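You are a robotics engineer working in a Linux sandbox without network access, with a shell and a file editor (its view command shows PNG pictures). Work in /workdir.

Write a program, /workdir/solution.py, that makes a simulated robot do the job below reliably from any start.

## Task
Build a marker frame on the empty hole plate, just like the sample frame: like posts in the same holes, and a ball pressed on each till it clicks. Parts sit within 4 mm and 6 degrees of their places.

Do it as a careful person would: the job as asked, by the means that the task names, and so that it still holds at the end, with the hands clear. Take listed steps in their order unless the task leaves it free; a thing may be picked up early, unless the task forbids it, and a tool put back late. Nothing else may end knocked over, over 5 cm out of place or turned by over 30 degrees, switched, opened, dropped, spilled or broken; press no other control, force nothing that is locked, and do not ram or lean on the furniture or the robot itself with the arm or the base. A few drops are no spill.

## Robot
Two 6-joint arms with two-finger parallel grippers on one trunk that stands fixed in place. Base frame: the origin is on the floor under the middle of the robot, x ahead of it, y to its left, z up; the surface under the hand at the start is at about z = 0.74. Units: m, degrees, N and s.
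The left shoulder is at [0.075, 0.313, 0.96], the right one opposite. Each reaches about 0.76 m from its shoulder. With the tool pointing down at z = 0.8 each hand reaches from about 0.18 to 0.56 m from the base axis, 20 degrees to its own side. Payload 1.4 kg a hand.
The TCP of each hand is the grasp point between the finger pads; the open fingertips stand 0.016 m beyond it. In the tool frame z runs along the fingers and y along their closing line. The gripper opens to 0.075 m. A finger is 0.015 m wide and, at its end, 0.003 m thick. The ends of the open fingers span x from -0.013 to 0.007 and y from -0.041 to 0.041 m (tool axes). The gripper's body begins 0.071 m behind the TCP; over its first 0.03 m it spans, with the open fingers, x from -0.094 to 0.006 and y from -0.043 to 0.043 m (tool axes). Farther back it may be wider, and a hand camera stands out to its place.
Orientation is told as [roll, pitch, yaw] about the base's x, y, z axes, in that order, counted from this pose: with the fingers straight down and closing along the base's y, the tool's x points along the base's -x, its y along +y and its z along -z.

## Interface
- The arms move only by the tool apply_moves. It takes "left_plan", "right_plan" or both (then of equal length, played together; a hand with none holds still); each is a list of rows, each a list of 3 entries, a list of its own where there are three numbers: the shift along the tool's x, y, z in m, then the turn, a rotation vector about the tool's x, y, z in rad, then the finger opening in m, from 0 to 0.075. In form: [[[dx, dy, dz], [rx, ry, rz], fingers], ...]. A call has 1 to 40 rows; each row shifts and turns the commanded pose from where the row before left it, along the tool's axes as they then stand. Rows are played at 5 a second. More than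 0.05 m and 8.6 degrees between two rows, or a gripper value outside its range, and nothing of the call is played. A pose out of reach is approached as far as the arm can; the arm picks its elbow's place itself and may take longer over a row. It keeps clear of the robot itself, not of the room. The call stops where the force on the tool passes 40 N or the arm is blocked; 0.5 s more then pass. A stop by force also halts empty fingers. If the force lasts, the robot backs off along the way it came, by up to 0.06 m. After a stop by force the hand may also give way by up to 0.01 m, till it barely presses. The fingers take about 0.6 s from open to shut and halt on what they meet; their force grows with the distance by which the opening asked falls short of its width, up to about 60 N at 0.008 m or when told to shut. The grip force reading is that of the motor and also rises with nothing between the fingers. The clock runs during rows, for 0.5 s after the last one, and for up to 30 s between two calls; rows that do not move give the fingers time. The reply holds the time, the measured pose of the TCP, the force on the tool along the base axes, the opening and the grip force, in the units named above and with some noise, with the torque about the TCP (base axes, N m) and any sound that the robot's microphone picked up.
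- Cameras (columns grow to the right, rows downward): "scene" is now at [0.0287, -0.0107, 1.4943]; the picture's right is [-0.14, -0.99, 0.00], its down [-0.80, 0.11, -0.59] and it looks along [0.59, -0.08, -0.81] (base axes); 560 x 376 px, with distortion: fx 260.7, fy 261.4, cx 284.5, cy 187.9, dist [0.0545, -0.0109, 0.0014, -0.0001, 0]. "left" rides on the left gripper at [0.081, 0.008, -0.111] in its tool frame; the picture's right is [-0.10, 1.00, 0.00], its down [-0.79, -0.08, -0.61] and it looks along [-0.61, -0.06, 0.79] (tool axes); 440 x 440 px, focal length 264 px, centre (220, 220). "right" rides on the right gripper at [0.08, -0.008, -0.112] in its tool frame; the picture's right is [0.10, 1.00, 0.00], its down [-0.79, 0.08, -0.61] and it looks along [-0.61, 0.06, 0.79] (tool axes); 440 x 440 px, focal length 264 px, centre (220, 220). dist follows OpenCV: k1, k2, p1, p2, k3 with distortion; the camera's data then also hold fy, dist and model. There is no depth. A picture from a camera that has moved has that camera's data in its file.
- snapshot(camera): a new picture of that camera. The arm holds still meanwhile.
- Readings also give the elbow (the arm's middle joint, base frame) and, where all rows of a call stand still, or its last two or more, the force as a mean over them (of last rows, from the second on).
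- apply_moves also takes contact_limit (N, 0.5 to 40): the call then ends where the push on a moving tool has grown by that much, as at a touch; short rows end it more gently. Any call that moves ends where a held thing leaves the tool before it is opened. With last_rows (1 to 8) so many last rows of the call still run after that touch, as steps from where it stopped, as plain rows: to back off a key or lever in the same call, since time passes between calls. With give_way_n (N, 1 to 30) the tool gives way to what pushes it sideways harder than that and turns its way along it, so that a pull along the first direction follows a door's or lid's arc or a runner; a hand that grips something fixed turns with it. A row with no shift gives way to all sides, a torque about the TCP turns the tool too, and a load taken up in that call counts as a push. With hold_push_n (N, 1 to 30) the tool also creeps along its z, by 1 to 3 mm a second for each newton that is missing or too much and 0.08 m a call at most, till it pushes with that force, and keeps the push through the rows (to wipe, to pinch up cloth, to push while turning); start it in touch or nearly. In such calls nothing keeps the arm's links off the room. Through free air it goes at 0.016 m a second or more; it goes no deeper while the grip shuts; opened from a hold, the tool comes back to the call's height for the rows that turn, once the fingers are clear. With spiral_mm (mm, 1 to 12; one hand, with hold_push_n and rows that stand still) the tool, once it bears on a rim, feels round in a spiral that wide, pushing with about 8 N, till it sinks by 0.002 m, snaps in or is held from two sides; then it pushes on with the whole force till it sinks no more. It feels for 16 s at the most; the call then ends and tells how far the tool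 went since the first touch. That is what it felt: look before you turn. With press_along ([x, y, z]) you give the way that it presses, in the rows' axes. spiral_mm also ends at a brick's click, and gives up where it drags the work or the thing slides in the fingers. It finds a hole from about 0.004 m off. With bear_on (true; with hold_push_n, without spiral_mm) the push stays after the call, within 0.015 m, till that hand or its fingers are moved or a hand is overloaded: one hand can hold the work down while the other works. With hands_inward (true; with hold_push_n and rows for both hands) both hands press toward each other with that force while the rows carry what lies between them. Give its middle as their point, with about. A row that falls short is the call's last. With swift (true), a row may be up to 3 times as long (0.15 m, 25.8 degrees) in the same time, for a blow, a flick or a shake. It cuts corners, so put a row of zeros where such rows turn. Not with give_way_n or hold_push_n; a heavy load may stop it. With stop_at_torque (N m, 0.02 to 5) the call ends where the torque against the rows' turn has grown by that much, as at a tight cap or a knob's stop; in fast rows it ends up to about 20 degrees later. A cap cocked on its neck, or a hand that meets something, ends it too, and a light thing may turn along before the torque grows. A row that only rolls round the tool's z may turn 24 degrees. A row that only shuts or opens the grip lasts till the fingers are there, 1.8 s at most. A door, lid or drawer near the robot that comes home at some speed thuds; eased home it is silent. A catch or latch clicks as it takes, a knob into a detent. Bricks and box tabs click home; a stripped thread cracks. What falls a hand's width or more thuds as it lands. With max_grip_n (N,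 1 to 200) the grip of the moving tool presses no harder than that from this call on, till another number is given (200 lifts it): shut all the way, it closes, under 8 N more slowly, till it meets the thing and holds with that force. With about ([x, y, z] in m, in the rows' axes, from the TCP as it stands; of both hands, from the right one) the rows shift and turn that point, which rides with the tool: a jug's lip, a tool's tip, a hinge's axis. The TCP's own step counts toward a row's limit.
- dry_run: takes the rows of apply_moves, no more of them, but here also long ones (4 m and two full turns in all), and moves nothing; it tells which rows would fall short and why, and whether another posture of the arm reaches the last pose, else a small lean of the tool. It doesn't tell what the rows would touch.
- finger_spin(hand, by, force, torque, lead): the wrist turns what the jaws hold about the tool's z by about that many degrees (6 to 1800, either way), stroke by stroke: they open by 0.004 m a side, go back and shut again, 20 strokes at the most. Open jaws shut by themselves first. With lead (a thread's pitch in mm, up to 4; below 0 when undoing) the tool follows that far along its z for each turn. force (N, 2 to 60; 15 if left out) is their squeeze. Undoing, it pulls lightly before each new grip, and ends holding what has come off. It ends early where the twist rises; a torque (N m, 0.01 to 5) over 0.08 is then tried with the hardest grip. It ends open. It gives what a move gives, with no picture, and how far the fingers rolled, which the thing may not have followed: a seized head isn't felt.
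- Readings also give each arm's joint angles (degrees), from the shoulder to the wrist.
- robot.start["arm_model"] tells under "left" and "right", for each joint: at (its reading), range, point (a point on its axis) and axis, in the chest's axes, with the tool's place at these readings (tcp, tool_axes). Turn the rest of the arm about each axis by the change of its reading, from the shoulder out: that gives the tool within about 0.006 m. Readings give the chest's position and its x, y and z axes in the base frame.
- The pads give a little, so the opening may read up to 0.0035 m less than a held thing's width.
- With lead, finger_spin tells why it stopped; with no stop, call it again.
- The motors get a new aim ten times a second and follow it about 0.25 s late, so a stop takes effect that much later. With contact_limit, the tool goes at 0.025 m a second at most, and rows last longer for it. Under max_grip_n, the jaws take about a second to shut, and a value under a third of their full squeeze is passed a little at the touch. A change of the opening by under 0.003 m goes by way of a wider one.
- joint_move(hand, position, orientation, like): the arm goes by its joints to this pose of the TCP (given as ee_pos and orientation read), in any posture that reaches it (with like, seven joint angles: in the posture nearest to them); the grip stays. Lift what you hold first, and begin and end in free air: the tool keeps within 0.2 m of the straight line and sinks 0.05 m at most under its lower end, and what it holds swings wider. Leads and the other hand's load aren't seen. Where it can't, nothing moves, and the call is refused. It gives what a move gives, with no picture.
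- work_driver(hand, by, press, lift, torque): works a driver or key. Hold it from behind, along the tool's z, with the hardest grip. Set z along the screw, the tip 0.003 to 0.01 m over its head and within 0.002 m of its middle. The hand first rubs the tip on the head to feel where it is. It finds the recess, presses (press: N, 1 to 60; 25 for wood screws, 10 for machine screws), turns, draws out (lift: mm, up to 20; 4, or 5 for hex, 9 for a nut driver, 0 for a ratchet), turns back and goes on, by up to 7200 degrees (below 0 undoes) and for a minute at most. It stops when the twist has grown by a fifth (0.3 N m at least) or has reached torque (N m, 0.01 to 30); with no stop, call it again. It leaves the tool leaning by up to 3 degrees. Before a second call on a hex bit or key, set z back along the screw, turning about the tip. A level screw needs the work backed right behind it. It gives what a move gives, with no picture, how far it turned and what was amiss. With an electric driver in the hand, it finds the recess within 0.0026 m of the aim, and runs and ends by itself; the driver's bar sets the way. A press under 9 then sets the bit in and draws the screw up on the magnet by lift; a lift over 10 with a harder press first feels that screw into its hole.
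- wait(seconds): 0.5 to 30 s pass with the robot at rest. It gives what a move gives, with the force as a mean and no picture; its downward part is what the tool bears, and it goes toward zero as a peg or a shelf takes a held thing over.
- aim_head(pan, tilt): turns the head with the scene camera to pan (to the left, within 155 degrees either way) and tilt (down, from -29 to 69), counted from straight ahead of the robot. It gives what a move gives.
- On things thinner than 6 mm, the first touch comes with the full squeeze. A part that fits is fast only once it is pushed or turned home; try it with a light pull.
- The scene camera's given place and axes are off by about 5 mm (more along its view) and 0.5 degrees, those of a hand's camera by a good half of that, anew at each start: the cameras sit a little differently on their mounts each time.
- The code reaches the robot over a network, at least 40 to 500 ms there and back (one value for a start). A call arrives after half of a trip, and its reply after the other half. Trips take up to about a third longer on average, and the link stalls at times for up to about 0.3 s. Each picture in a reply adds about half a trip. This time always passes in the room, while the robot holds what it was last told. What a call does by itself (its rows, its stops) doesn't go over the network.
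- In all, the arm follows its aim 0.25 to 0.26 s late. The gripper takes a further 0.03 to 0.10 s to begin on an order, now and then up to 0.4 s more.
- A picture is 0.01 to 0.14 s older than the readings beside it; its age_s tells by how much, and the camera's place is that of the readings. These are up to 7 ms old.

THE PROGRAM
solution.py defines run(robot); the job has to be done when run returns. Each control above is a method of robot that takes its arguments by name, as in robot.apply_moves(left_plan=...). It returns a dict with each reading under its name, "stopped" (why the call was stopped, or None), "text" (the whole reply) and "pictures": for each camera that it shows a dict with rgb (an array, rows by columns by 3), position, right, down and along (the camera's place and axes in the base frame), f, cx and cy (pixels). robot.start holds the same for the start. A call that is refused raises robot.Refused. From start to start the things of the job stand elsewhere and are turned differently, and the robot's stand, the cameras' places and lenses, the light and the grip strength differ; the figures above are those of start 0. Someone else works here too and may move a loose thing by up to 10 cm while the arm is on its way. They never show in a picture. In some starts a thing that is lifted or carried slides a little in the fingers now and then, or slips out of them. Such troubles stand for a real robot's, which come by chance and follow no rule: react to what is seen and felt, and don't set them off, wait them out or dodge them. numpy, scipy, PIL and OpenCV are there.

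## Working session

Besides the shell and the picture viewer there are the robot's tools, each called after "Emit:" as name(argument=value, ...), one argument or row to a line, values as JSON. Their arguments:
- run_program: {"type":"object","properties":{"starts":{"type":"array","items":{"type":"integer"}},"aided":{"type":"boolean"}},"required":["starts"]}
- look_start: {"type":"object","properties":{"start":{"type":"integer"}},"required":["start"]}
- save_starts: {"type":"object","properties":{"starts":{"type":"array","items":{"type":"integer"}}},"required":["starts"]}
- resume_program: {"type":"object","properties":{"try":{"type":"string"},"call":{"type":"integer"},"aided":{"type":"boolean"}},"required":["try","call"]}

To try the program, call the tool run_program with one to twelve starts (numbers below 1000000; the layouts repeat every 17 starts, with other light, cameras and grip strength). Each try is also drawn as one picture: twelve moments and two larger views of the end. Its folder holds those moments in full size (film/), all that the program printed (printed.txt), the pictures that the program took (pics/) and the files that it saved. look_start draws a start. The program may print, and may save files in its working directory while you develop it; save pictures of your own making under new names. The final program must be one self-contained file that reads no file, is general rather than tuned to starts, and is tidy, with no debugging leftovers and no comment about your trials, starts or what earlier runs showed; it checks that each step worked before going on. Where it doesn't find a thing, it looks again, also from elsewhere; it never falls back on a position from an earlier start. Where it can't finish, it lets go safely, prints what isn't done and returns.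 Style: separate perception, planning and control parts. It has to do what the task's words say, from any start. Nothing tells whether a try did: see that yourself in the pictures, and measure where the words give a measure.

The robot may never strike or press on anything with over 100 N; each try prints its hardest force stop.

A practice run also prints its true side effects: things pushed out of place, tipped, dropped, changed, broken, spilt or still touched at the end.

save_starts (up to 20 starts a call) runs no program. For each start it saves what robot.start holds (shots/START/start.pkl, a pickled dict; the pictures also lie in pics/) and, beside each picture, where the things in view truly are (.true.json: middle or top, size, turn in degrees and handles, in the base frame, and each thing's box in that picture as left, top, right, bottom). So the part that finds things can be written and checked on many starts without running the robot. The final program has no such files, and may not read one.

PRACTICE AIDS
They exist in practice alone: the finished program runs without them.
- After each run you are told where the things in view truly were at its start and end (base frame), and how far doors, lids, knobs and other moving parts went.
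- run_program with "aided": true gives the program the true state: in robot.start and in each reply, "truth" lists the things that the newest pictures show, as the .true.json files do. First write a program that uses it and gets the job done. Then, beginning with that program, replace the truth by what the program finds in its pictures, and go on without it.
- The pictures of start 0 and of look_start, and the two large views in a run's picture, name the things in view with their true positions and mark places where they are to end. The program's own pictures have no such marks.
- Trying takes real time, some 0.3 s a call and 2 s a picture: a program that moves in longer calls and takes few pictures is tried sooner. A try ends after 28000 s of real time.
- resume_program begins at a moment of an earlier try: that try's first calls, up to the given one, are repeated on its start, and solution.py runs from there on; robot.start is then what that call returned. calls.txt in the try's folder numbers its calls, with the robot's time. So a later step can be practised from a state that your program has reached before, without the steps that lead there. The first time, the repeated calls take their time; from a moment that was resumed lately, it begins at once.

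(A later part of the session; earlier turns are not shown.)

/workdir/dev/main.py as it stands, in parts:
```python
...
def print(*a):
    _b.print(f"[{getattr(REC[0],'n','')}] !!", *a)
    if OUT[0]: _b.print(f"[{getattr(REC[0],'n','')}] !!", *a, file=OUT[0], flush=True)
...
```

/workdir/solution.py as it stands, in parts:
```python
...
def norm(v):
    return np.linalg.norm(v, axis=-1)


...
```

Emit:
run_program(
  starts=[1105,1106,1107,1108,1109,1110,1111,1112,1113,1114,1115,1116],
)

```text
start 1105: the program ran to its end; ended at 774 s after 428 calls; force stops 0; side effects: none; picture: runs/043_start1105/film.png
truly, at the start (base frame, m): hole plate middle [0.501, 0.048, 0.75], turned -36.0 degrees; short post middle [0.348, 0.238, 0.765], turned -143.0 degrees; short post middle [0.47, 0.349, 0.765], turned -22.0 degrees; medium post middle [0.473, 0.251, 0.779], turned -87.0 degrees; medium post middle [0.521, 0.295, 0.779], turned -87.0 degrees; long post middle [0.525, 0.211, 0.788], turned -87.0 degrees; long post middle [0.523, 0.253, 0.788], turned -87.0 degrees; marker ball middle [0.408, -0.104, 0.756], turned 20.0 degrees; marker ball middle [0.518, -0.107, 0.756], turned -175.0 degrees; marker ball middle [0.636, -0.2, 0.756], turned 129.0 degrees; marker ball middle [0.409, -0.27, 0.756], turned -151.0 degrees; marker ball middle [0.532, -0.297, 0.756], turned -126.0 degrees; marker ball middle [0.431, -0.174, 0.756], turned -30.0 degrees; post holder middle [0.498, 0.252, 0.75], turned -87.0 degrees; ball holder middle [0.525, -0.19, 0.748], turned -90.0 degrees
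truly, at the end (base frame, m): hole plate middle [0.501, 0.048, 0.75], turned -36.0 degrees; short post middle [0.417, 0.052, 0.77], turned -167.0 degrees; short post middle [0.538, -0.036, 0.77], turned -58.0 degrees; medium post middle [0.597, 0.045, 0.779], turned -104.0 degrees; medium post middle [0.486, 0.064, 0.779], turned -117.0 degrees; long post middle [0.475, 0.133, 0.788], turned -52.0 degrees; long post middle [0.556, 0.074, 0.788], turned -124.0 degrees; marker ball middle [0.556, 0.074, 0.838], turned 45.0 degrees; marker ball middle [0.538, -0.036, 0.802], turned 132.0 degrees; marker ball middle [0.475, 0.133, 0.838], turned 165.0 degrees; marker ball middle [0.487, 0.063, 0.82], turned -148.0 degrees; marker ball middle [0.417, 0.053, 0.802], turned -87.0 degrees; marker ball middle [0.597, 0.045, 0.82], turned -1.0 degrees; post holder middle [0.498, 0.252, 0.75], turned -87.0 degrees; ball holder middle [0.525, -0.19, 0.748], turned -90.0 degrees
the ball is not where it was
The frame is complete.

start 1106: the program ran to its end; ended at 963 s after 447 calls; force stops 0; side effects: none; picture: runs/043_start1106/film.png
truly, at the start (base frame, m): hole plate middle [0.435, -0.064, 0.75], turned 37.0 degrees; short post middle [0.339, 0.226, 0.765], turned -83.0 degrees; short post middle [0.695, 0.077, 0.765], turned 48.0 degrees; medium post middle [0.499, 0.182, 0.779], turned -79.0 degrees; medium post middle [0.54, 0.232, 0.779], turned -79.0 degrees; long post middle [0.555, 0.15, 0.788], turned -79.0 degrees; long post middle [0.548, 0.191, 0.788], turned -79.0 degrees; marker ball middle [0.409, -0.234, 0.756], turned 143.0 degrees; marker ball middle [0.614, 0.007, 0.756], turned 144.0 degrees; marker ball middle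 [0.427, -0.373, 0.756], turned 178.0 degrees; marker ball middle [0.483, -0.352, 0.768], turned 137.0 degrees; marker ball middle [0.52, -0.195, 0.755], turned 61.0 degrees; ball holder middle [0.509, -0.293, 0.748], turned -96.0 degrees; post holder middle [0.523, 0.186, 0.75], turned -79.0 degrees
truly, at the end (base frame, m): hole plate middle [0.435, -0.064, 0.75], turned 37.0 degrees; short post middle [0.406, -0.144, 0.77], turned -118.0 degrees; short post middle [0.526, -0.054, 0.77], turned 26.0 degrees; medium post middle [0.466, 0.026, 0.779], turned -120.0 degrees; medium post middle [0.416, -0.074, 0.779], turned -82.0 degrees; long post middle [0.346, -0.064, 0.788], turned -139.0 degrees; long post middle [0.426, -0.004, 0.788], turned -121.0 degrees; marker ball middle [0.416, -0.074, 0.82], turned 167.0 degrees; marker ball middle [0.526, -0.054, 0.802], turned 137.0 degrees; marker ball middle [0.466, 0.026, 0.82], turned -35.0 degrees; marker ball middle [0.406, -0.144, 0.802], turned -157.0 degrees; marker ball middle [0.347, -0.063, 0.838], turned 167.0 degrees; marker ball middle [0.426, -0.004, 0.838], turned 173.0 degrees; ball holder middle [0.509, -0.293, 0.748], turned -96.0 degrees; post holder middle [0.523, 0.186, 0.75], turned -80.0 degrees
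The frame is complete.

start 1107: the program ran to its end; ended at 822 s after 418 calls; force stops 0; side effects: none; picture: runs/043_start1107/film.png
truly, at the start (base frame, m): hole plate middle [0.395, 0.0, 0.75], turned 173.0 degrees; short post middle [0.57, 0.095, 0.765], turned -63.0 degrees; short post middle [0.389, 0.15, 0.765], turned -135.0 degrees; medium post middle [0.404, 0.254, 0.779], turned -65.0 degrees; medium post middle [0.432, 0.313, 0.779], turned -65.0 degrees; long post middle [0.467, 0.237, 0.788], turned -65.0 degrees; long post middle [0.449, 0.275, 0.788], turned -65.0 degrees; marker ball middle [0.618, -0.139, 0.756], turned -52.0 degrees; marker ball middle [0.446, -0.214, 0.756], turned 100.0 degrees; marker ball middle [0.509, -0.316, 0.756], turned 146.0 degrees; marker ball middle [0.49, 0.125, 0.756], turned -116.0 degrees; marker ball middle [0.627, 0.025, 0.756], turned 179.0 degrees; marker ball middle [0.574, -0.276, 0.756], turned 61.0 degrees; post holder middle [0.427, 0.264, 0.75], turned -65.0 degrees; ball holder middle [0.525, -0.19, 0.748], turned -90.0 degrees
truly, at the end (base frame, m): hole plate middle [0.395, 0.0, 0.75], turned 173.0 degrees; short post middle [0.471, 0.036, 0.77], turned -71.0 degrees; short post middle [0.323, 0.055, 0.77], turned -153.0 degrees; medium post middle [0.415, -0.007, 0.779], turned -101.0 degrees; medium post middle [0.309, -0.044, 0.779], turned -66.0 degrees; long post middle [0.359, -0.05, 0.788], turned -84.0 degrees; long post middle [0.458, -0.063, 0.788], turned -101.0 degrees; marker ball middle [0.459, -0.063, 0.838], turned -40.0 degrees; marker ball middle [0.359, -0.05, 0.838], turned 124.0 degrees; marker ball middle [0.415, -0.007, 0.82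], turned -178.0 degrees; marker ball middle [0.309, -0.044, 0.82], turned -141.0 degrees; marker ball middle [0.471, 0.036, 0.802], turned 160.0 degrees; marker ball middle [0.323, 0.055, 0.802], turned 145.0 degrees; post holder middle [0.427, 0.264, 0.75], turned -65.0 degrees; ball holder middle [0.525, -0.19, 0.748], turned -90.0 degrees
The frame is complete.

start 1108: the program ran to its end; ended at 785 s after 419 calls; force stops 0; side effects: none; picture: runs/043_start1108/film.png
truly, at the start (base frame, m): hole plate middle [0.406, -0.125, 0.75], turned -14.0 degrees; short post middle [0.559, -0.111, 0.765], turned -168.0 degrees; short post middle [0.573, 0.086, 0.765], turned 152.0 degrees; medium post middle [0.406, 0.101, 0.779], turned -98.0 degrees; medium post middle [0.461, 0.136, 0.779], turned -98.0 degrees; long post middle [0.449, 0.052, 0.788], turned -98.0 degrees; long post middle [0.455, 0.094, 0.788], turned -98.0 degrees; marker ball middle [0.636, -0.067, 0.756], turned 159.0 degrees; marker ball middle [0.608, -0.431, 0.756], turned 103.0 degrees; marker ball middle [0.454, -0.274, 0.756], turned 67.0 degrees; marker ball middle [0.433, -0.402, 0.756], turned 163.0 degrees; marker ball middle [0.603, -0.013, 0.756], turned 148.0 degrees; marker ball middle [0.666, -0.185, 0.751], turned -1.0 degrees; post holder middle [0.431, 0.098, 0.75], turned -98.0 degrees; ball holder middle [0.579, -0.33, 0.748], turned -80.0 degrees
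truly, at the end (base frame, m): hole plate middle [0.406, -0.125, 0.75], turned -14.0 degrees; short post middle [0.472, -0.188, 0.77], turned -169.0 degrees; short post middle [0.326, -0.153, 0.77], turned 114.0 degrees; medium post middle [0.496, -0.091, 0.779], turned -100.0 degrees; medium post middle [0.387, -0.116, 0.779], turned -117.0 degrees; long post middle [0.35, -0.056, 0.788], turned -87.0 degrees; long post middle [0.447, -0.079, 0.788], turned -81.0 degrees; marker ball middle [0.387, -0.116, 0.82], turned 154.0 degrees; marker ball middle [0.496, -0.091, 0.82], turned 138.0 degrees; marker ball middle [0.35, -0.056, 0.838], turned 104.0 degrees; marker ball middle [0.472, -0.188, 0.802], turned -167.0 degrees; marker ball middle [0.447, -0.079, 0.838], turned 135.0 degrees; marker ball middle [0.326, -0.153, 0.802], turned -25.0 degrees; ball holder middle [0.579, -0.33, 0.748], turned -80.0 degrees; post holder middle [0.43, 0.097, 0.75], turned -98.0 degrees
The frame is complete.

start 1109: the program ran to its end; ended at 827 s after 485 calls; force stops 0; side effects: none; picture: runs/043_start1109/film.png
truly, at the start (base frame, m): hole plate middle [0.658, 0.059, 0.75], turned 95.0 degrees; short post middle [0.578, 0.273, 0.765], turned 83.0 degrees; short post middle [0.539, 0.285, 0.765], turned 159.0 degrees; medium post middle [0.425, 0.261, 0.779], turned -77.0 degrees; medium post middle [0.464, 0.314, 0.779], turned -77.0 degrees; long post middle [0.483, 0.232, 0.788], turned -77.0 degrees; long post middle [0.474, 0.273, 0.788], turned -77.0 degrees; marker ball middle [0.459, -0.132, 0.768], turned 74.0 degrees; marker ball middle [0.583, -0.235, 0.756], turned -31.0 degrees; marker ball middle [0.465, -0.004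, 0.756], turned 177.0 degrees; marker ball middle [0.686, -0.18, 0.756], turned 92.0 degrees; marker ball middle [0.482, -0.224, 0.756], turned -28.0 degrees; marker ball middle [0.512, -0.267, 0.756], turned 97.0 degrees; post holder middle [0.449, 0.267, 0.75], turned -77.0 degrees
truly, at the end (base frame, m): hole plate middle [0.622, 0.066, 0.75], turned 87.0 degrees; short post middle [0.664, -0.007, 0.77], turned -11.0 degrees; short post middle [0.672, 0.143, 0.77], turned 147.0 degrees; medium post middle [0.617, 0.045, 0.779], turned -106.0 degrees; medium post middle [0.572, 0.148, 0.779], turned -32.0 degrees; long post middle [0.569, 0.098, 0.788], turned -95.0 degrees; long post middle [0.564, -0.002, 0.788], turned -72.0 degrees; marker ball middle [0.672, 0.143, 0.802], turned 104.0 degrees; marker ball middle [0.617, 0.045, 0.82], turned -7.0 degrees; marker ball middle [0.572, 0.148, 0.82], turned -159.0 degrees; marker ball middle [0.569, 0.098, 0.838], turned 117.0 degrees; marker ball middle [0.664, -0.007, 0.802], turned 2.0 degrees; marker ball middle [0.564, -0.002, 0.838], turned 121.0 degrees; post holder middle [0.449, 0.267, 0.75], turned -77.0 degrees; ball holder middle [0.503, -0.122, 0.748], turned -85.0 degrees
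The frame is complete.

start 1110: the program ran to its end; ended at 788 s after 432 calls; force stops 0; side effects: none; picture: runs/043_start1110/film.png
truly, at the start (base frame, m): hole plate middle [0.531, 0.088, 0.75], turned -85.0 degrees; short post middle [0.657, 0.112, 0.765], turned 112.0 degrees; short post middle [0.489, 0.421, 0.765], turned 137.0 degrees; medium post middle [0.437, 0.329, 0.779], turned -108.0 degrees; medium post middle [0.498, 0.354, 0.779], turned -108.0 degrees; long post middle [0.472, 0.274, 0.788], turned -108.0 degrees; long post middle [0.485, 0.314, 0.788], turned -108.0 degrees; marker ball middle [0.429, -0.232, 0.768], turned -157.0 degrees; marker ball middle [0.614, -0.2, 0.756], turned -98.0 degrees; marker ball middle [0.491, -0.281, 0.756], turned 158.0 degrees; marker ball middle [0.416, 0.091, 0.756], turned 83.0 degrees; marker ball middle [0.405, -0.035, 0.751], turned -79.0 degrees; ball holder middle [0.434, -0.17, 0.748], turned -82.0 degrees; post holder middle [0.461, 0.321, 0.75], turned -108.0 degrees
truly, at the end (base frame, m): hole plate middle [0.531, 0.088, 0.75], turned -85.0 degrees; short post middle [0.492, 0.006, 0.77], turned 124.0 degrees; short post middle [0.479, 0.155, 0.77], turned 101.0 degrees; medium post middle [0.533, 0.109, 0.779], turned -131.0 degrees; medium post middle [0.591, 0.014, 0.779], turned -74.0 degrees; long post middle [0.587, 0.064, 0.788], turned -137.0 degrees; long post middle [0.579, 0.164, 0.788], turned -120.0 degrees; marker ball middle [0.492, 0.006, 0.802], turned -131.0 degrees; marker ball middle [0.591, 0.014, 0.82], turned -115.0 degrees; marker ball middle [0.479, 0.155, 0.802], turned -154.0 degrees; marker ball middle [0.579, 0.164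, 0.838], turned 100.0 degrees; marker ball middle [0.587, 0.064, 0.838], turned 34.0 degrees; marker ball middle [0.533, 0.109, 0.82], turned -144.0 degrees; post holder middle [0.461, 0.321, 0.75], turned -108.0 degrees; ball holder middle [0.434, -0.17, 0.748], turned -82.0 degrees
The frame is complete.

start 1111: the program ran to its end; ended at 705 s after 403 calls; force stops 0; side effects: none; picture: runs/043_start1111/film.png
truly, at the start (base frame, m): hole plate middle [0.555, 0.048, 0.75], turned -95.0 degrees; short post middle [0.62, 0.238, 0.765], turned 6.0 degrees; short post middle [0.408, 0.008, 0.765], turned 49.0 degrees; medium post middle [0.472, 0.288, 0.779], turned -74.0 degrees; medium post middle [0.508, 0.342, 0.779], turned -74.0 degrees; long post middle [0.532, 0.261, 0.788], turned -74.0 degrees; long post middle [0.52, 0.301, 0.788], turned -74.0 degrees; marker ball middle [0.43, 0.166, 0.756], turned 20.0 degrees; marker ball middle [0.487, -0.288, 0.756], turned 118.0 degrees; marker ball middle [0.401, 0.066, 0.756], turned -26.0 degrees; marker ball middle [0.538, -0.133, 0.768], turned 93.0 degrees; marker ball middle [0.622, -0.127, 0.756], turned -178.0 degrees; ball holder middle [0.525, -0.19, 0.748], turned -90.0 degrees; post holder middle [0.496, 0.294, 0.75], turned -74.0 degrees
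truly, at the end (base frame, m): hole plate middle [0.555, 0.048, 0.75], turned -95.0 degrees; short post middle [0.502, -0.027, 0.77], turned -29.0 degrees; short post middle [0.515, 0.122, 0.77], turned 67.0 degrees; medium post middle [0.561, 0.068, 0.779], turned -97.0 degrees; medium post middle [0.602, -0.036, 0.779], turned -80.0 degrees; long post middle [0.615, 0.114, 0.788], turned 2.0 degrees; long post middle [0.606, 0.014, 0.788], turned -86.0 degrees; marker ball middle [0.561, 0.068, 0.82], turned 15.0 degrees; marker ball middle [0.606, 0.014, 0.838], turned 147.0 degrees; marker ball middle [0.502, -0.027, 0.802], turned 70.0 degrees; marker ball middle [0.515, 0.122, 0.802], turned -14.0 degrees; marker ball middle [0.615, 0.114, 0.838], turned 116.0 degrees; marker ball middle [0.602, -0.036, 0.82], turned -154.0 degrees; post holder middle [0.496, 0.294, 0.75], turned -74.0 degrees; ball holder middle [0.525, -0.19, 0.748], turned -90.0 degrees
The frame is complete.

start 1112: the program ran to its end; ended at 952 s after 452 calls; force stops 0; side effects: none; picture: runs/043_start1112/film.png
truly, at the start (base frame, m): hole plate middle [0.431, 0.03, 0.75], turned -178.0 degrees; short post middle [0.405, 0.277, 0.765], turned 18.0 degrees; short post middle [0.448, 0.299, 0.765], turned -92.0 degrees; medium post middle [0.524, 0.222, 0.779], turned -115.0 degrees; medium post middle [0.587, 0.24, 0.779], turned -115.0 degrees; long post middle [0.552, 0.163, 0.788], turned -115.0 degrees; long post middle [0.569, 0.202, 0.788], turned -115.0 degrees; marker ball middle [0.487, -0.056, 0.752], turned 81.0 degrees; marker ball middle [0.525, -0.106, 0.756], turned 104.0 degrees; marker ball middle [0.586, -0.145, 0.756], turned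 75.0 degrees; marker ball middle [0.618, -0.288, 0.756], turned 50.0 degrees; marker ball middle [0.636, -0.232, 0.756], turned -62.0 degrees; marker ball middle [0.346, -0.119, 0.756], turned -1.0 degrees; post holder middle [0.546, 0.212, 0.75], turned -115.0 degrees; ball holder middle [0.419, -0.14, 0.748], turned -81.0 degrees
truly, at the end (base frame, m): hole plate middle [0.431, 0.03, 0.75], turned -178.0 degrees; short post middle [0.5, 0.079, 0.77], turned -6.0 degrees; short post middle [0.35, 0.073, 0.77], turned -170.0 degrees; medium post middle [0.354, -0.026, 0.779], turned -146.0 degrees; medium post middle [0.451, 0.027, 0.779], turned -137.0 degrees; long post middle [0.503, -0.021, 0.788], turned -167.0 degrees; long post middle [0.403, -0.025, 0.788], turned -174.0 degrees; marker ball middle [0.354, -0.027, 0.82], turned -9.0 degrees; marker ball middle [0.403, -0.025, 0.838], turned 115.0 degrees; marker ball middle [0.503, -0.021, 0.838], turned 87.0 degrees; marker ball middle [0.451, 0.027, 0.82], turned 80.0 degrees; marker ball middle [0.5, 0.079, 0.802], turned -50.0 degrees; marker ball middle [0.35, 0.073, 0.802], turned 35.0 degrees; ball holder middle [0.419, -0.14, 0.748], turned -81.0 degrees; post holder middle [0.546, 0.212, 0.75], turned -115.0 degrees
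The frame is complete.

start 1113: the program ran to its end; ended at 727 s after 412 calls; force stops 0; side effects: none; picture: runs/043_start1113/film.png
truly, at the start (base frame, m): hole plate middle [0.546, -0.042, 0.75], turned -91.0 degrees; short post middle [0.44, 0.317, 0.765], turned -148.0 degrees; short post middle [0.402, 0.329, 0.765], turned 112.0 degrees; medium post middle [0.474, 0.198, 0.779], turned -122.0 degrees; medium post middle [0.539, 0.207, 0.779], turned -122.0 degrees; long post middle [0.494, 0.135, 0.788], turned -122.0 degrees; long post middle [0.517, 0.171, 0.788], turned -122.0 degrees; marker ball middle [0.419, -0.054, 0.756], turned -118.0 degrees; marker ball middle [0.435, -0.255, 0.756], turned -164.0 degrees; marker ball middle [0.626, -0.274, 0.756], turned 155.0 degrees; marker ball middle [0.564, -0.375, 0.756], turned -124.0 degrees; marker ball middle [0.447, -0.19, 0.756], turned -54.0 degrees; marker ball middle [0.521, -0.249, 0.768], turned -68.0 degrees; post holder middle [0.495, 0.184, 0.75], turned -122.0 degrees; ball holder middle [0.535, -0.263, 0.748], turned -92.0 degrees
truly, at the end (base frame, m): hole plate middle [0.546, -0.042, 0.75], turned -91.0 degrees; short post middle [0.501, 0.03, 0.77], turned 175.0 degrees; short post middle [0.499, -0.12, 0.77], turned 59.0 degrees; medium post middle [0.598, -0.122, 0.779], turned -152.0 degrees; medium post middle [0.55, -0.021, 0.779], turned -134.0 degrees; long post middle [0.599, -0.072, 0.788], turned -146.0 degrees; long post middle [0.601, 0.028, 0.788], turned -157.0 degrees; marker ball middle [0.501, 0.03, 0.802], turned -111.0 degrees; marker ball middle [0.599, -0.072, 0.838], turned -121.0 degrees; marker ball middle [0.599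, -0.122, 0.82], turned 178.0 degrees; marker ball middle [0.55, -0.021, 0.82], turned -88.0 degrees; marker ball middle [0.601, 0.028, 0.838], turned -28.0 degrees; marker ball middle [0.499, -0.12, 0.802], turned -56.0 degrees; ball holder middle [0.535, -0.263, 0.748], turned -92.0 degrees; post holder middle [0.494, 0.184, 0.75], turned -121.0 degrees
The frame is complete.

start 1114: the program ran to its end; ended at 1013 s after 479 calls; force stops 0; side effects: none; picture: runs/043_start1114/film.png
truly, at the start (base frame, m): hole plate middle [0.459, 0.076, 0.75], turned 0.0 degrees; short post middle [0.657, 0.291, 0.765], turned -54.0 degrees; short post middle [0.689, 0.188, 0.765], turned 109.0 degrees; medium post middle [0.515, 0.251, 0.779], turned -85.0 degrees; medium post middle [0.561, 0.297, 0.779], turned -85.0 degrees; long post middle [0.568, 0.213, 0.788], turned -85.0 degrees; long post middle [0.564, 0.255, 0.788], turned -85.0 degrees; marker ball middle [0.438, -0.306, 0.756], turned 91.0 degrees; marker ball middle [0.44, -0.18, 0.756], turned -43.0 degrees; marker ball middle [0.558, -0.314, 0.756], turned 87.0 degrees; marker ball middle [0.56, -0.212, 0.751], turned 119.0 degrees; marker ball middle [0.644, 0.007, 0.756], turned 95.0 degrees; marker ball middle [0.413, -0.038, 0.756], turned -121.0 degrees; ball holder middle [0.513, -0.161, 0.748], turned -114.0 degrees; post holder middle [0.539, 0.253, 0.75], turned -85.0 degrees
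truly, at the end (base frame, m): hole plate middle [0.459, 0.076, 0.75], turned 0.0 degrees; short post middle [0.538, 0.03, 0.77], turned -87.0 degrees; short post middle [0.388, 0.03, 0.77], turned 85.0 degrees; medium post middle [0.438, 0.079, 0.779], turned -109.0 degrees; medium post middle [0.538, 0.13, 0.779], turned -43.0 degrees; long post middle [0.388, 0.13, 0.788], turned -121.0 degrees; long post middle [0.488, 0.13, 0.788], turned -103.0 degrees; marker ball middle [0.388, 0.03, 0.802], turned 139.0 degrees; marker ball middle [0.488, 0.13, 0.838], turned -121.0 degrees; marker ball middle [0.438, 0.079, 0.82], turned 129.0 degrees; marker ball middle [0.388, 0.13, 0.838], turned -148.0 degrees; marker ball middle [0.538, 0.03, 0.802], turned 101.0 degrees; marker ball middle [0.538, 0.13, 0.82], turned -96.0 degrees; post holder middle [0.539, 0.253, 0.75], turned -85.0 degrees; ball holder middle [0.513, -0.161, 0.748], turned -114.0 degrees
the ball is not where it was
The frame is complete.

start 1115: the program ran to its end; ended at 753 s after 429 calls; force stops 0; side effects: none; picture: runs/043_start1115/film.png
truly, at the start (base frame, m): hole plate middle [0.485, 0.077, 0.75], turned 93.0 degrees; short post middle [0.555, 0.412, 0.765], turned -41.0 degrees; short post middle [0.591, 0.25, 0.765], turned -140.0 degrees; medium post middle [0.428, 0.311, 0.779], turned -121.0 degrees; medium post middle [0.493, 0.321, 0.779], turned -121.0 degrees; long post middle [0.449, 0.249, 0.788], turned -121.0 degrees; long post middle [0.471, 0.285, 0.788], turned -121.0 degrees; marker ball middle [0.499, -0.127, 0.768], turned 91.0 degrees; marker ball middle [0.623, -0.119, 0.756], turned -11.0 degrees; marker ball middle [0.5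, -0.223, 0.756], turned 48.0 degrees; marker ball middle [0.606, 0.0, 0.756], turned 112.0 degrees; marker ball middle [0.42, -0.167, 0.756], turned 131.0 degrees; marker ball middle [0.651, -0.205, 0.751], turned -143.0 degrees; post holder middle [0.45, 0.298, 0.75], turned -121.0 degrees
truly, at the end (base frame, m): hole plate middle [0.485, 0.077, 0.75], turned 93.0 degrees; short post middle [0.527, 0.158, 0.77], turned -68.0 degrees; short post middle [0.534, 0.008, 0.77], turned 168.0 degrees; medium post middle [0.482, 0.056, 0.779], turned -159.0 degrees; medium post middle [0.427, 0.154, 0.779], turned -169.0 degrees; long post middle [0.434, 0.004, 0.788], turned -152.0 degrees; long post middle [0.43, 0.104, 0.788], turned -163.0 degrees; marker ball middle [0.434, 0.004, 0.838], turned 109.0 degrees; marker ball middle [0.427, 0.154, 0.82], turned 18.0 degrees; marker ball middle [0.43, 0.104, 0.838], turned 19.0 degrees; marker ball middle [0.534, 0.009, 0.802], turned 129.0 degrees; marker ball middle [0.482, 0.056, 0.82], turned 143.0 degrees; marker ball middle [0.527, 0.158, 0.802], turned 40.0 degrees; post holder middle [0.449, 0.298, 0.75], turned -121.0 degrees; ball holder middle [0.514, -0.137, 0.748], turned -82.0 degrees
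The frame is complete.

start 1116: the program ran to its end; ended at 719 s after 429 calls; force stops 0; side effects: none; picture: runs/043_start1116/film.png
truly, at the start (base frame, m): hole plate middle [0.555, 0.087, 0.75], turned -83.0 degrees; short post middle [0.386, 0.403, 0.765], turned 104.0 degrees; short post middle [0.416, -0.012, 0.765], turned 74.0 degrees; medium post middle [0.387, 0.29, 0.779], turned -65.0 degrees; medium post middle [0.414, 0.349, 0.779], turned -65.0 degrees; long post middle [0.45, 0.273, 0.788], turned -65.0 degrees; long post middle [0.432, 0.311, 0.788], turned -65.0 degrees; marker ball middle [0.601, -0.063, 0.756], turned 12.0 degrees; marker ball middle [0.412, 0.187, 0.756], turned -174.0 degrees; marker ball middle [0.523, -0.055, 0.756], turned -64.0 degrees; marker ball middle [0.443, -0.125, 0.756], turned -105.0 degrees; marker ball middle [0.634, -0.116, 0.756], turned -9.0 degrees; marker ball middle [0.413, -0.179, 0.756], turned -128.0 degrees; post holder middle [0.409, 0.3, 0.75], turned -65.0 degrees; ball holder middle [0.525, -0.14, 0.748], turned -90.0 degrees
truly, at the end (base frame, m): hole plate middle [0.555, 0.087, 0.75], turned -83.0 degrees; short post middle [0.5, 0.152, 0.77], turned 67.0 degrees; short post middle [0.519, 0.003, 0.77], turned 69.0 degrees; medium post middle [0.556, 0.109, 0.779], turned -85.0 degrees; medium post middle [0.619, 0.016, 0.779], turned -75.0 degrees; long post middle [0.599, 0.165, 0.788], turned -72.0 degrees; long post middle [0.612, 0.065, 0.788], turned -76.0 degrees; marker ball middle [0.519, 0.003, 0.802], turned 23.0 degrees; marker ball middle [0.5, 0.152, 0.802], turned -174.0 degrees; marker ball middle [0.599, 0.165, 0.838], turned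 -70.0 degrees; marker ball middle [0.556, 0.109, 0.82], turned -76.0 degrees; marker ball middle [0.619, 0.016, 0.82], turned -4.0 degrees; marker ball middle [0.612, 0.065, 0.838], turned -122.0 degrees; post holder middle [0.41, 0.3, 0.75], turned -65.0 degrees; ball holder middle [0.525, -0.14, 0.748], turned -90.0 degrees
The frame is complete.
```

```bash
cd /workdir && cp solution.py dev/final_043.py && cp -r src dev/src_v9 && ls runs/043_start1109 && cat > dev/chk043.py <<'E'
import numpy as np
D={
1105:((.501,.048,-36),[(.417,.052,.77),(.538,-.036,.77),(.597,.045,.779),(.486,.064,.779),(.475,.133,.788),(.556,.074,.788)],[(.556,.074,.838),(.538,-.036,.802),(.475,.133,.838),(.487,.063,.82),(.417,.053,.802),(.597,.045,.82)]),
1106:((.435,-.064,37),[(.406,-.144,.77),(.526,-.054,.77),(.466,.026,.779),(.416,-.074,.779),(.346,-.064,.788),(.426,-.004,.788)],[(.416,-.074,.82),(.526,-.054,.802),(.466,.026,.82),(.406,-.144,.802),(.347,-.063,.838),(.426,-.004,.838)]),
1107:((.395,0,173),[(.471,.036,.77),(.323,.055,.77),(.415,-.007,.779),(.309,-.044,.779),(.359,-.05,.788),(.458,-.063,.788)],[(.459,-.063,.838),(.359,-.05,.838),(.415,-.007,.82),(.309,-.044,.82),(.471,.036,.802),(.323,.055,.802)]),
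1108:((.406,-.125,-14),[(.472,-.188,.77),(.326,-.153,.77),(.496,-.091,.779),(.387,-.116,.779),(.35,-.056,.788),(.447,-.079,.788)],[(.387,-.116,.82),(.496,-.091,.82),(.35,-.056,.838),(.472,-.188,.802),(.447,-.079,.838),(.326,-.153,.802)]),
1109:((.622,.066,87),[(.664,-.007,.77),(.672,.143,.77),(.617,.045,.779),(.572,.148,.779),(.569,.098,.788),(.564,-.002,.788)],[(.672,.143,.802),(.617,.045,.82),(.572,.148,.82),(.569,.098,.838),(.664,-.007,.802),(.564,-.002,.838)]),
1110:((.531,.088,-85),[(.492,.006,.77),(.479,.155,.77),(.533,.109,.779),(.591,.014,.779),(.587,.064,.788),(.579,.164,.788)],[(.492,.006,.802),(.591,.014,.82),(.479,.155,.802),(.579,.164,.838),(.587,.064,.838),(.533,.109,.82)]),
1111:((.555,.048,-95),[(.502,-.027,.77),(.515,.122,.77),(.561,.068,.779),(.602,-.036,.779),(.615,.114,.788),(.606,.014,.788)],[(.561,.068,.82),(.606,.014,.838),(.502,-.027,.802),(.515,.122,.802),(.615,.114,.838),(.602,-.036,.82)]),
1112:((.431,.03,-178),[(.5,.079,.77),(.35,.073,.77),(.354,-.026,.779),(.451,.027,.779),(.503,-.021,.788),(.403,-.025,.788)],[(.354,-.027,.82),(.403,-.025,.838),(.503,-.021,.838),(.451,.027,.82),(.5,.079,.802),(.35,.073,.802)]),
1113:((.546,-.042,-91),[(.501,.03,.77),(.499,-.12,.77),(.598,-.122,.779),(.55,-.021,.779),(.599,-.072,.788),(.601,.028,.788)],[(.501,.03,.802),(.599,-.072,.838),(.599,-.122,.82),(.55,-.021,.82),(.601,.028,.838),(.499,-.12,.802)]),
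1114:((.459,.076,0),[(.538,.03,.77),(.388,.03,.77),(.438,.079,.779),(.538,.13,.779),(.388,.13,.788),(.488,.13,.788)],[(.388,.03,.802),(.488,.13,.838),(.438,.079,.82),(.388,.13,.838),(.538,.03,.802),(.538,.13,.82)]),
1115:((.485,.077,93),[(.527,.158,.77),(.534,.008,.77),(.482,.056,.779),(.427,.154,.779),(.434,.004,.788),(.43,.104,.788)],[(.434,.004,.838),(.427,.154,.82),(.43,.104,.838),(.534,.009,.802),(.482,.056,.82),(.527,.158,.802)]),
1116:((.555,.087,-83),[(.5,.152,.77),(.519,.003,.77),(.556,.109,.779),(.619,.016,.779),(.599,.165,.788),(.612,.065,.788)],[(.519,.003,.802),(.5,.152,.802),(.599,.165,.838),(.556,.109,.82),(.619,.016,.82),(.612,.065,.838)]),
}
P=np.array([(.079,-.046,.77),(-.071,-.046,.77),(-.021,.004,.779),(.079,.054,.779),(-.071,.054,.788),(.029,.054,.788)])
B=P.copy();B[:,2]=[.802,.802,.82,.82,.838,.838]
def check(D):
  for s,((x,y,a),po,ba) in D.items():
    c,n=np.cos(np.radians(a)),np.sin(np.radians(a));R=np.array([[c,n,0],[-n,c,0],[0,0,1]])
    f=lambda q,T:max(np.linalg.norm((np.array(q)-[x,y,0])@R.T-t,axis=1).min() for t in T)*1000
    print(s,'worst post %.1f mm, worst ball %.1f mm'%(f(po,P),f(ba,B)))
if __name__=='__main__': check(D)
E
python3 dev/chk043.py; for d in runs/043_*; do echo $d $(tr '\n' '|' < $d/printed.txt); done
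```

```text
calls.txt
film
film.png
pics
printed.txt
solution.py
1105 worst post 0.7 mm, worst ball 0.9 mm
1106 worst post 0.8 mm, worst ball 1.3 mm
1107 worst post 1.2 mm, worst ball 1.0 mm
1108 worst post 0.9 mm, worst ball 0.9 mm
1109 worst post 0.6 mm, worst ball 0.6 mm
1110 worst post 0.7 mm, worst ball 0.7 mm
1111 worst post 0.8 mm, worst ball 0.8 mm
1112 worst post 1.2 mm, worst ball 1.2 mm
1113 worst post 0.6 mm, worst ball 0.5 mm
1114 worst post 1.0 mm, worst ball 1.0 mm
1115 worst post 1.1 mm, worst ball 1.1 mm
1116 worst post 1.3 mm, worst ball 1.3 mm
runs/043_start1105 the ball is not where it was|The frame is complete.|
runs/043_start1106 The frame is complete.|
runs/043_start1107 The frame is complete.|
runs/043_start1108 The frame is complete.|
runs/043_start1109 The frame is complete.|
runs/043_start1110 The frame is complete.|
runs/043_start1111 The frame is complete.|
runs/043_start1112 The frame is complete.|
runs/043_start1113 The frame is complete.|
runs/043_start1114 the ball is not where it was|The frame is complete.|
runs/043_start1115 The frame is complete.|
runs/043_start1116 The frame is complete.|
```

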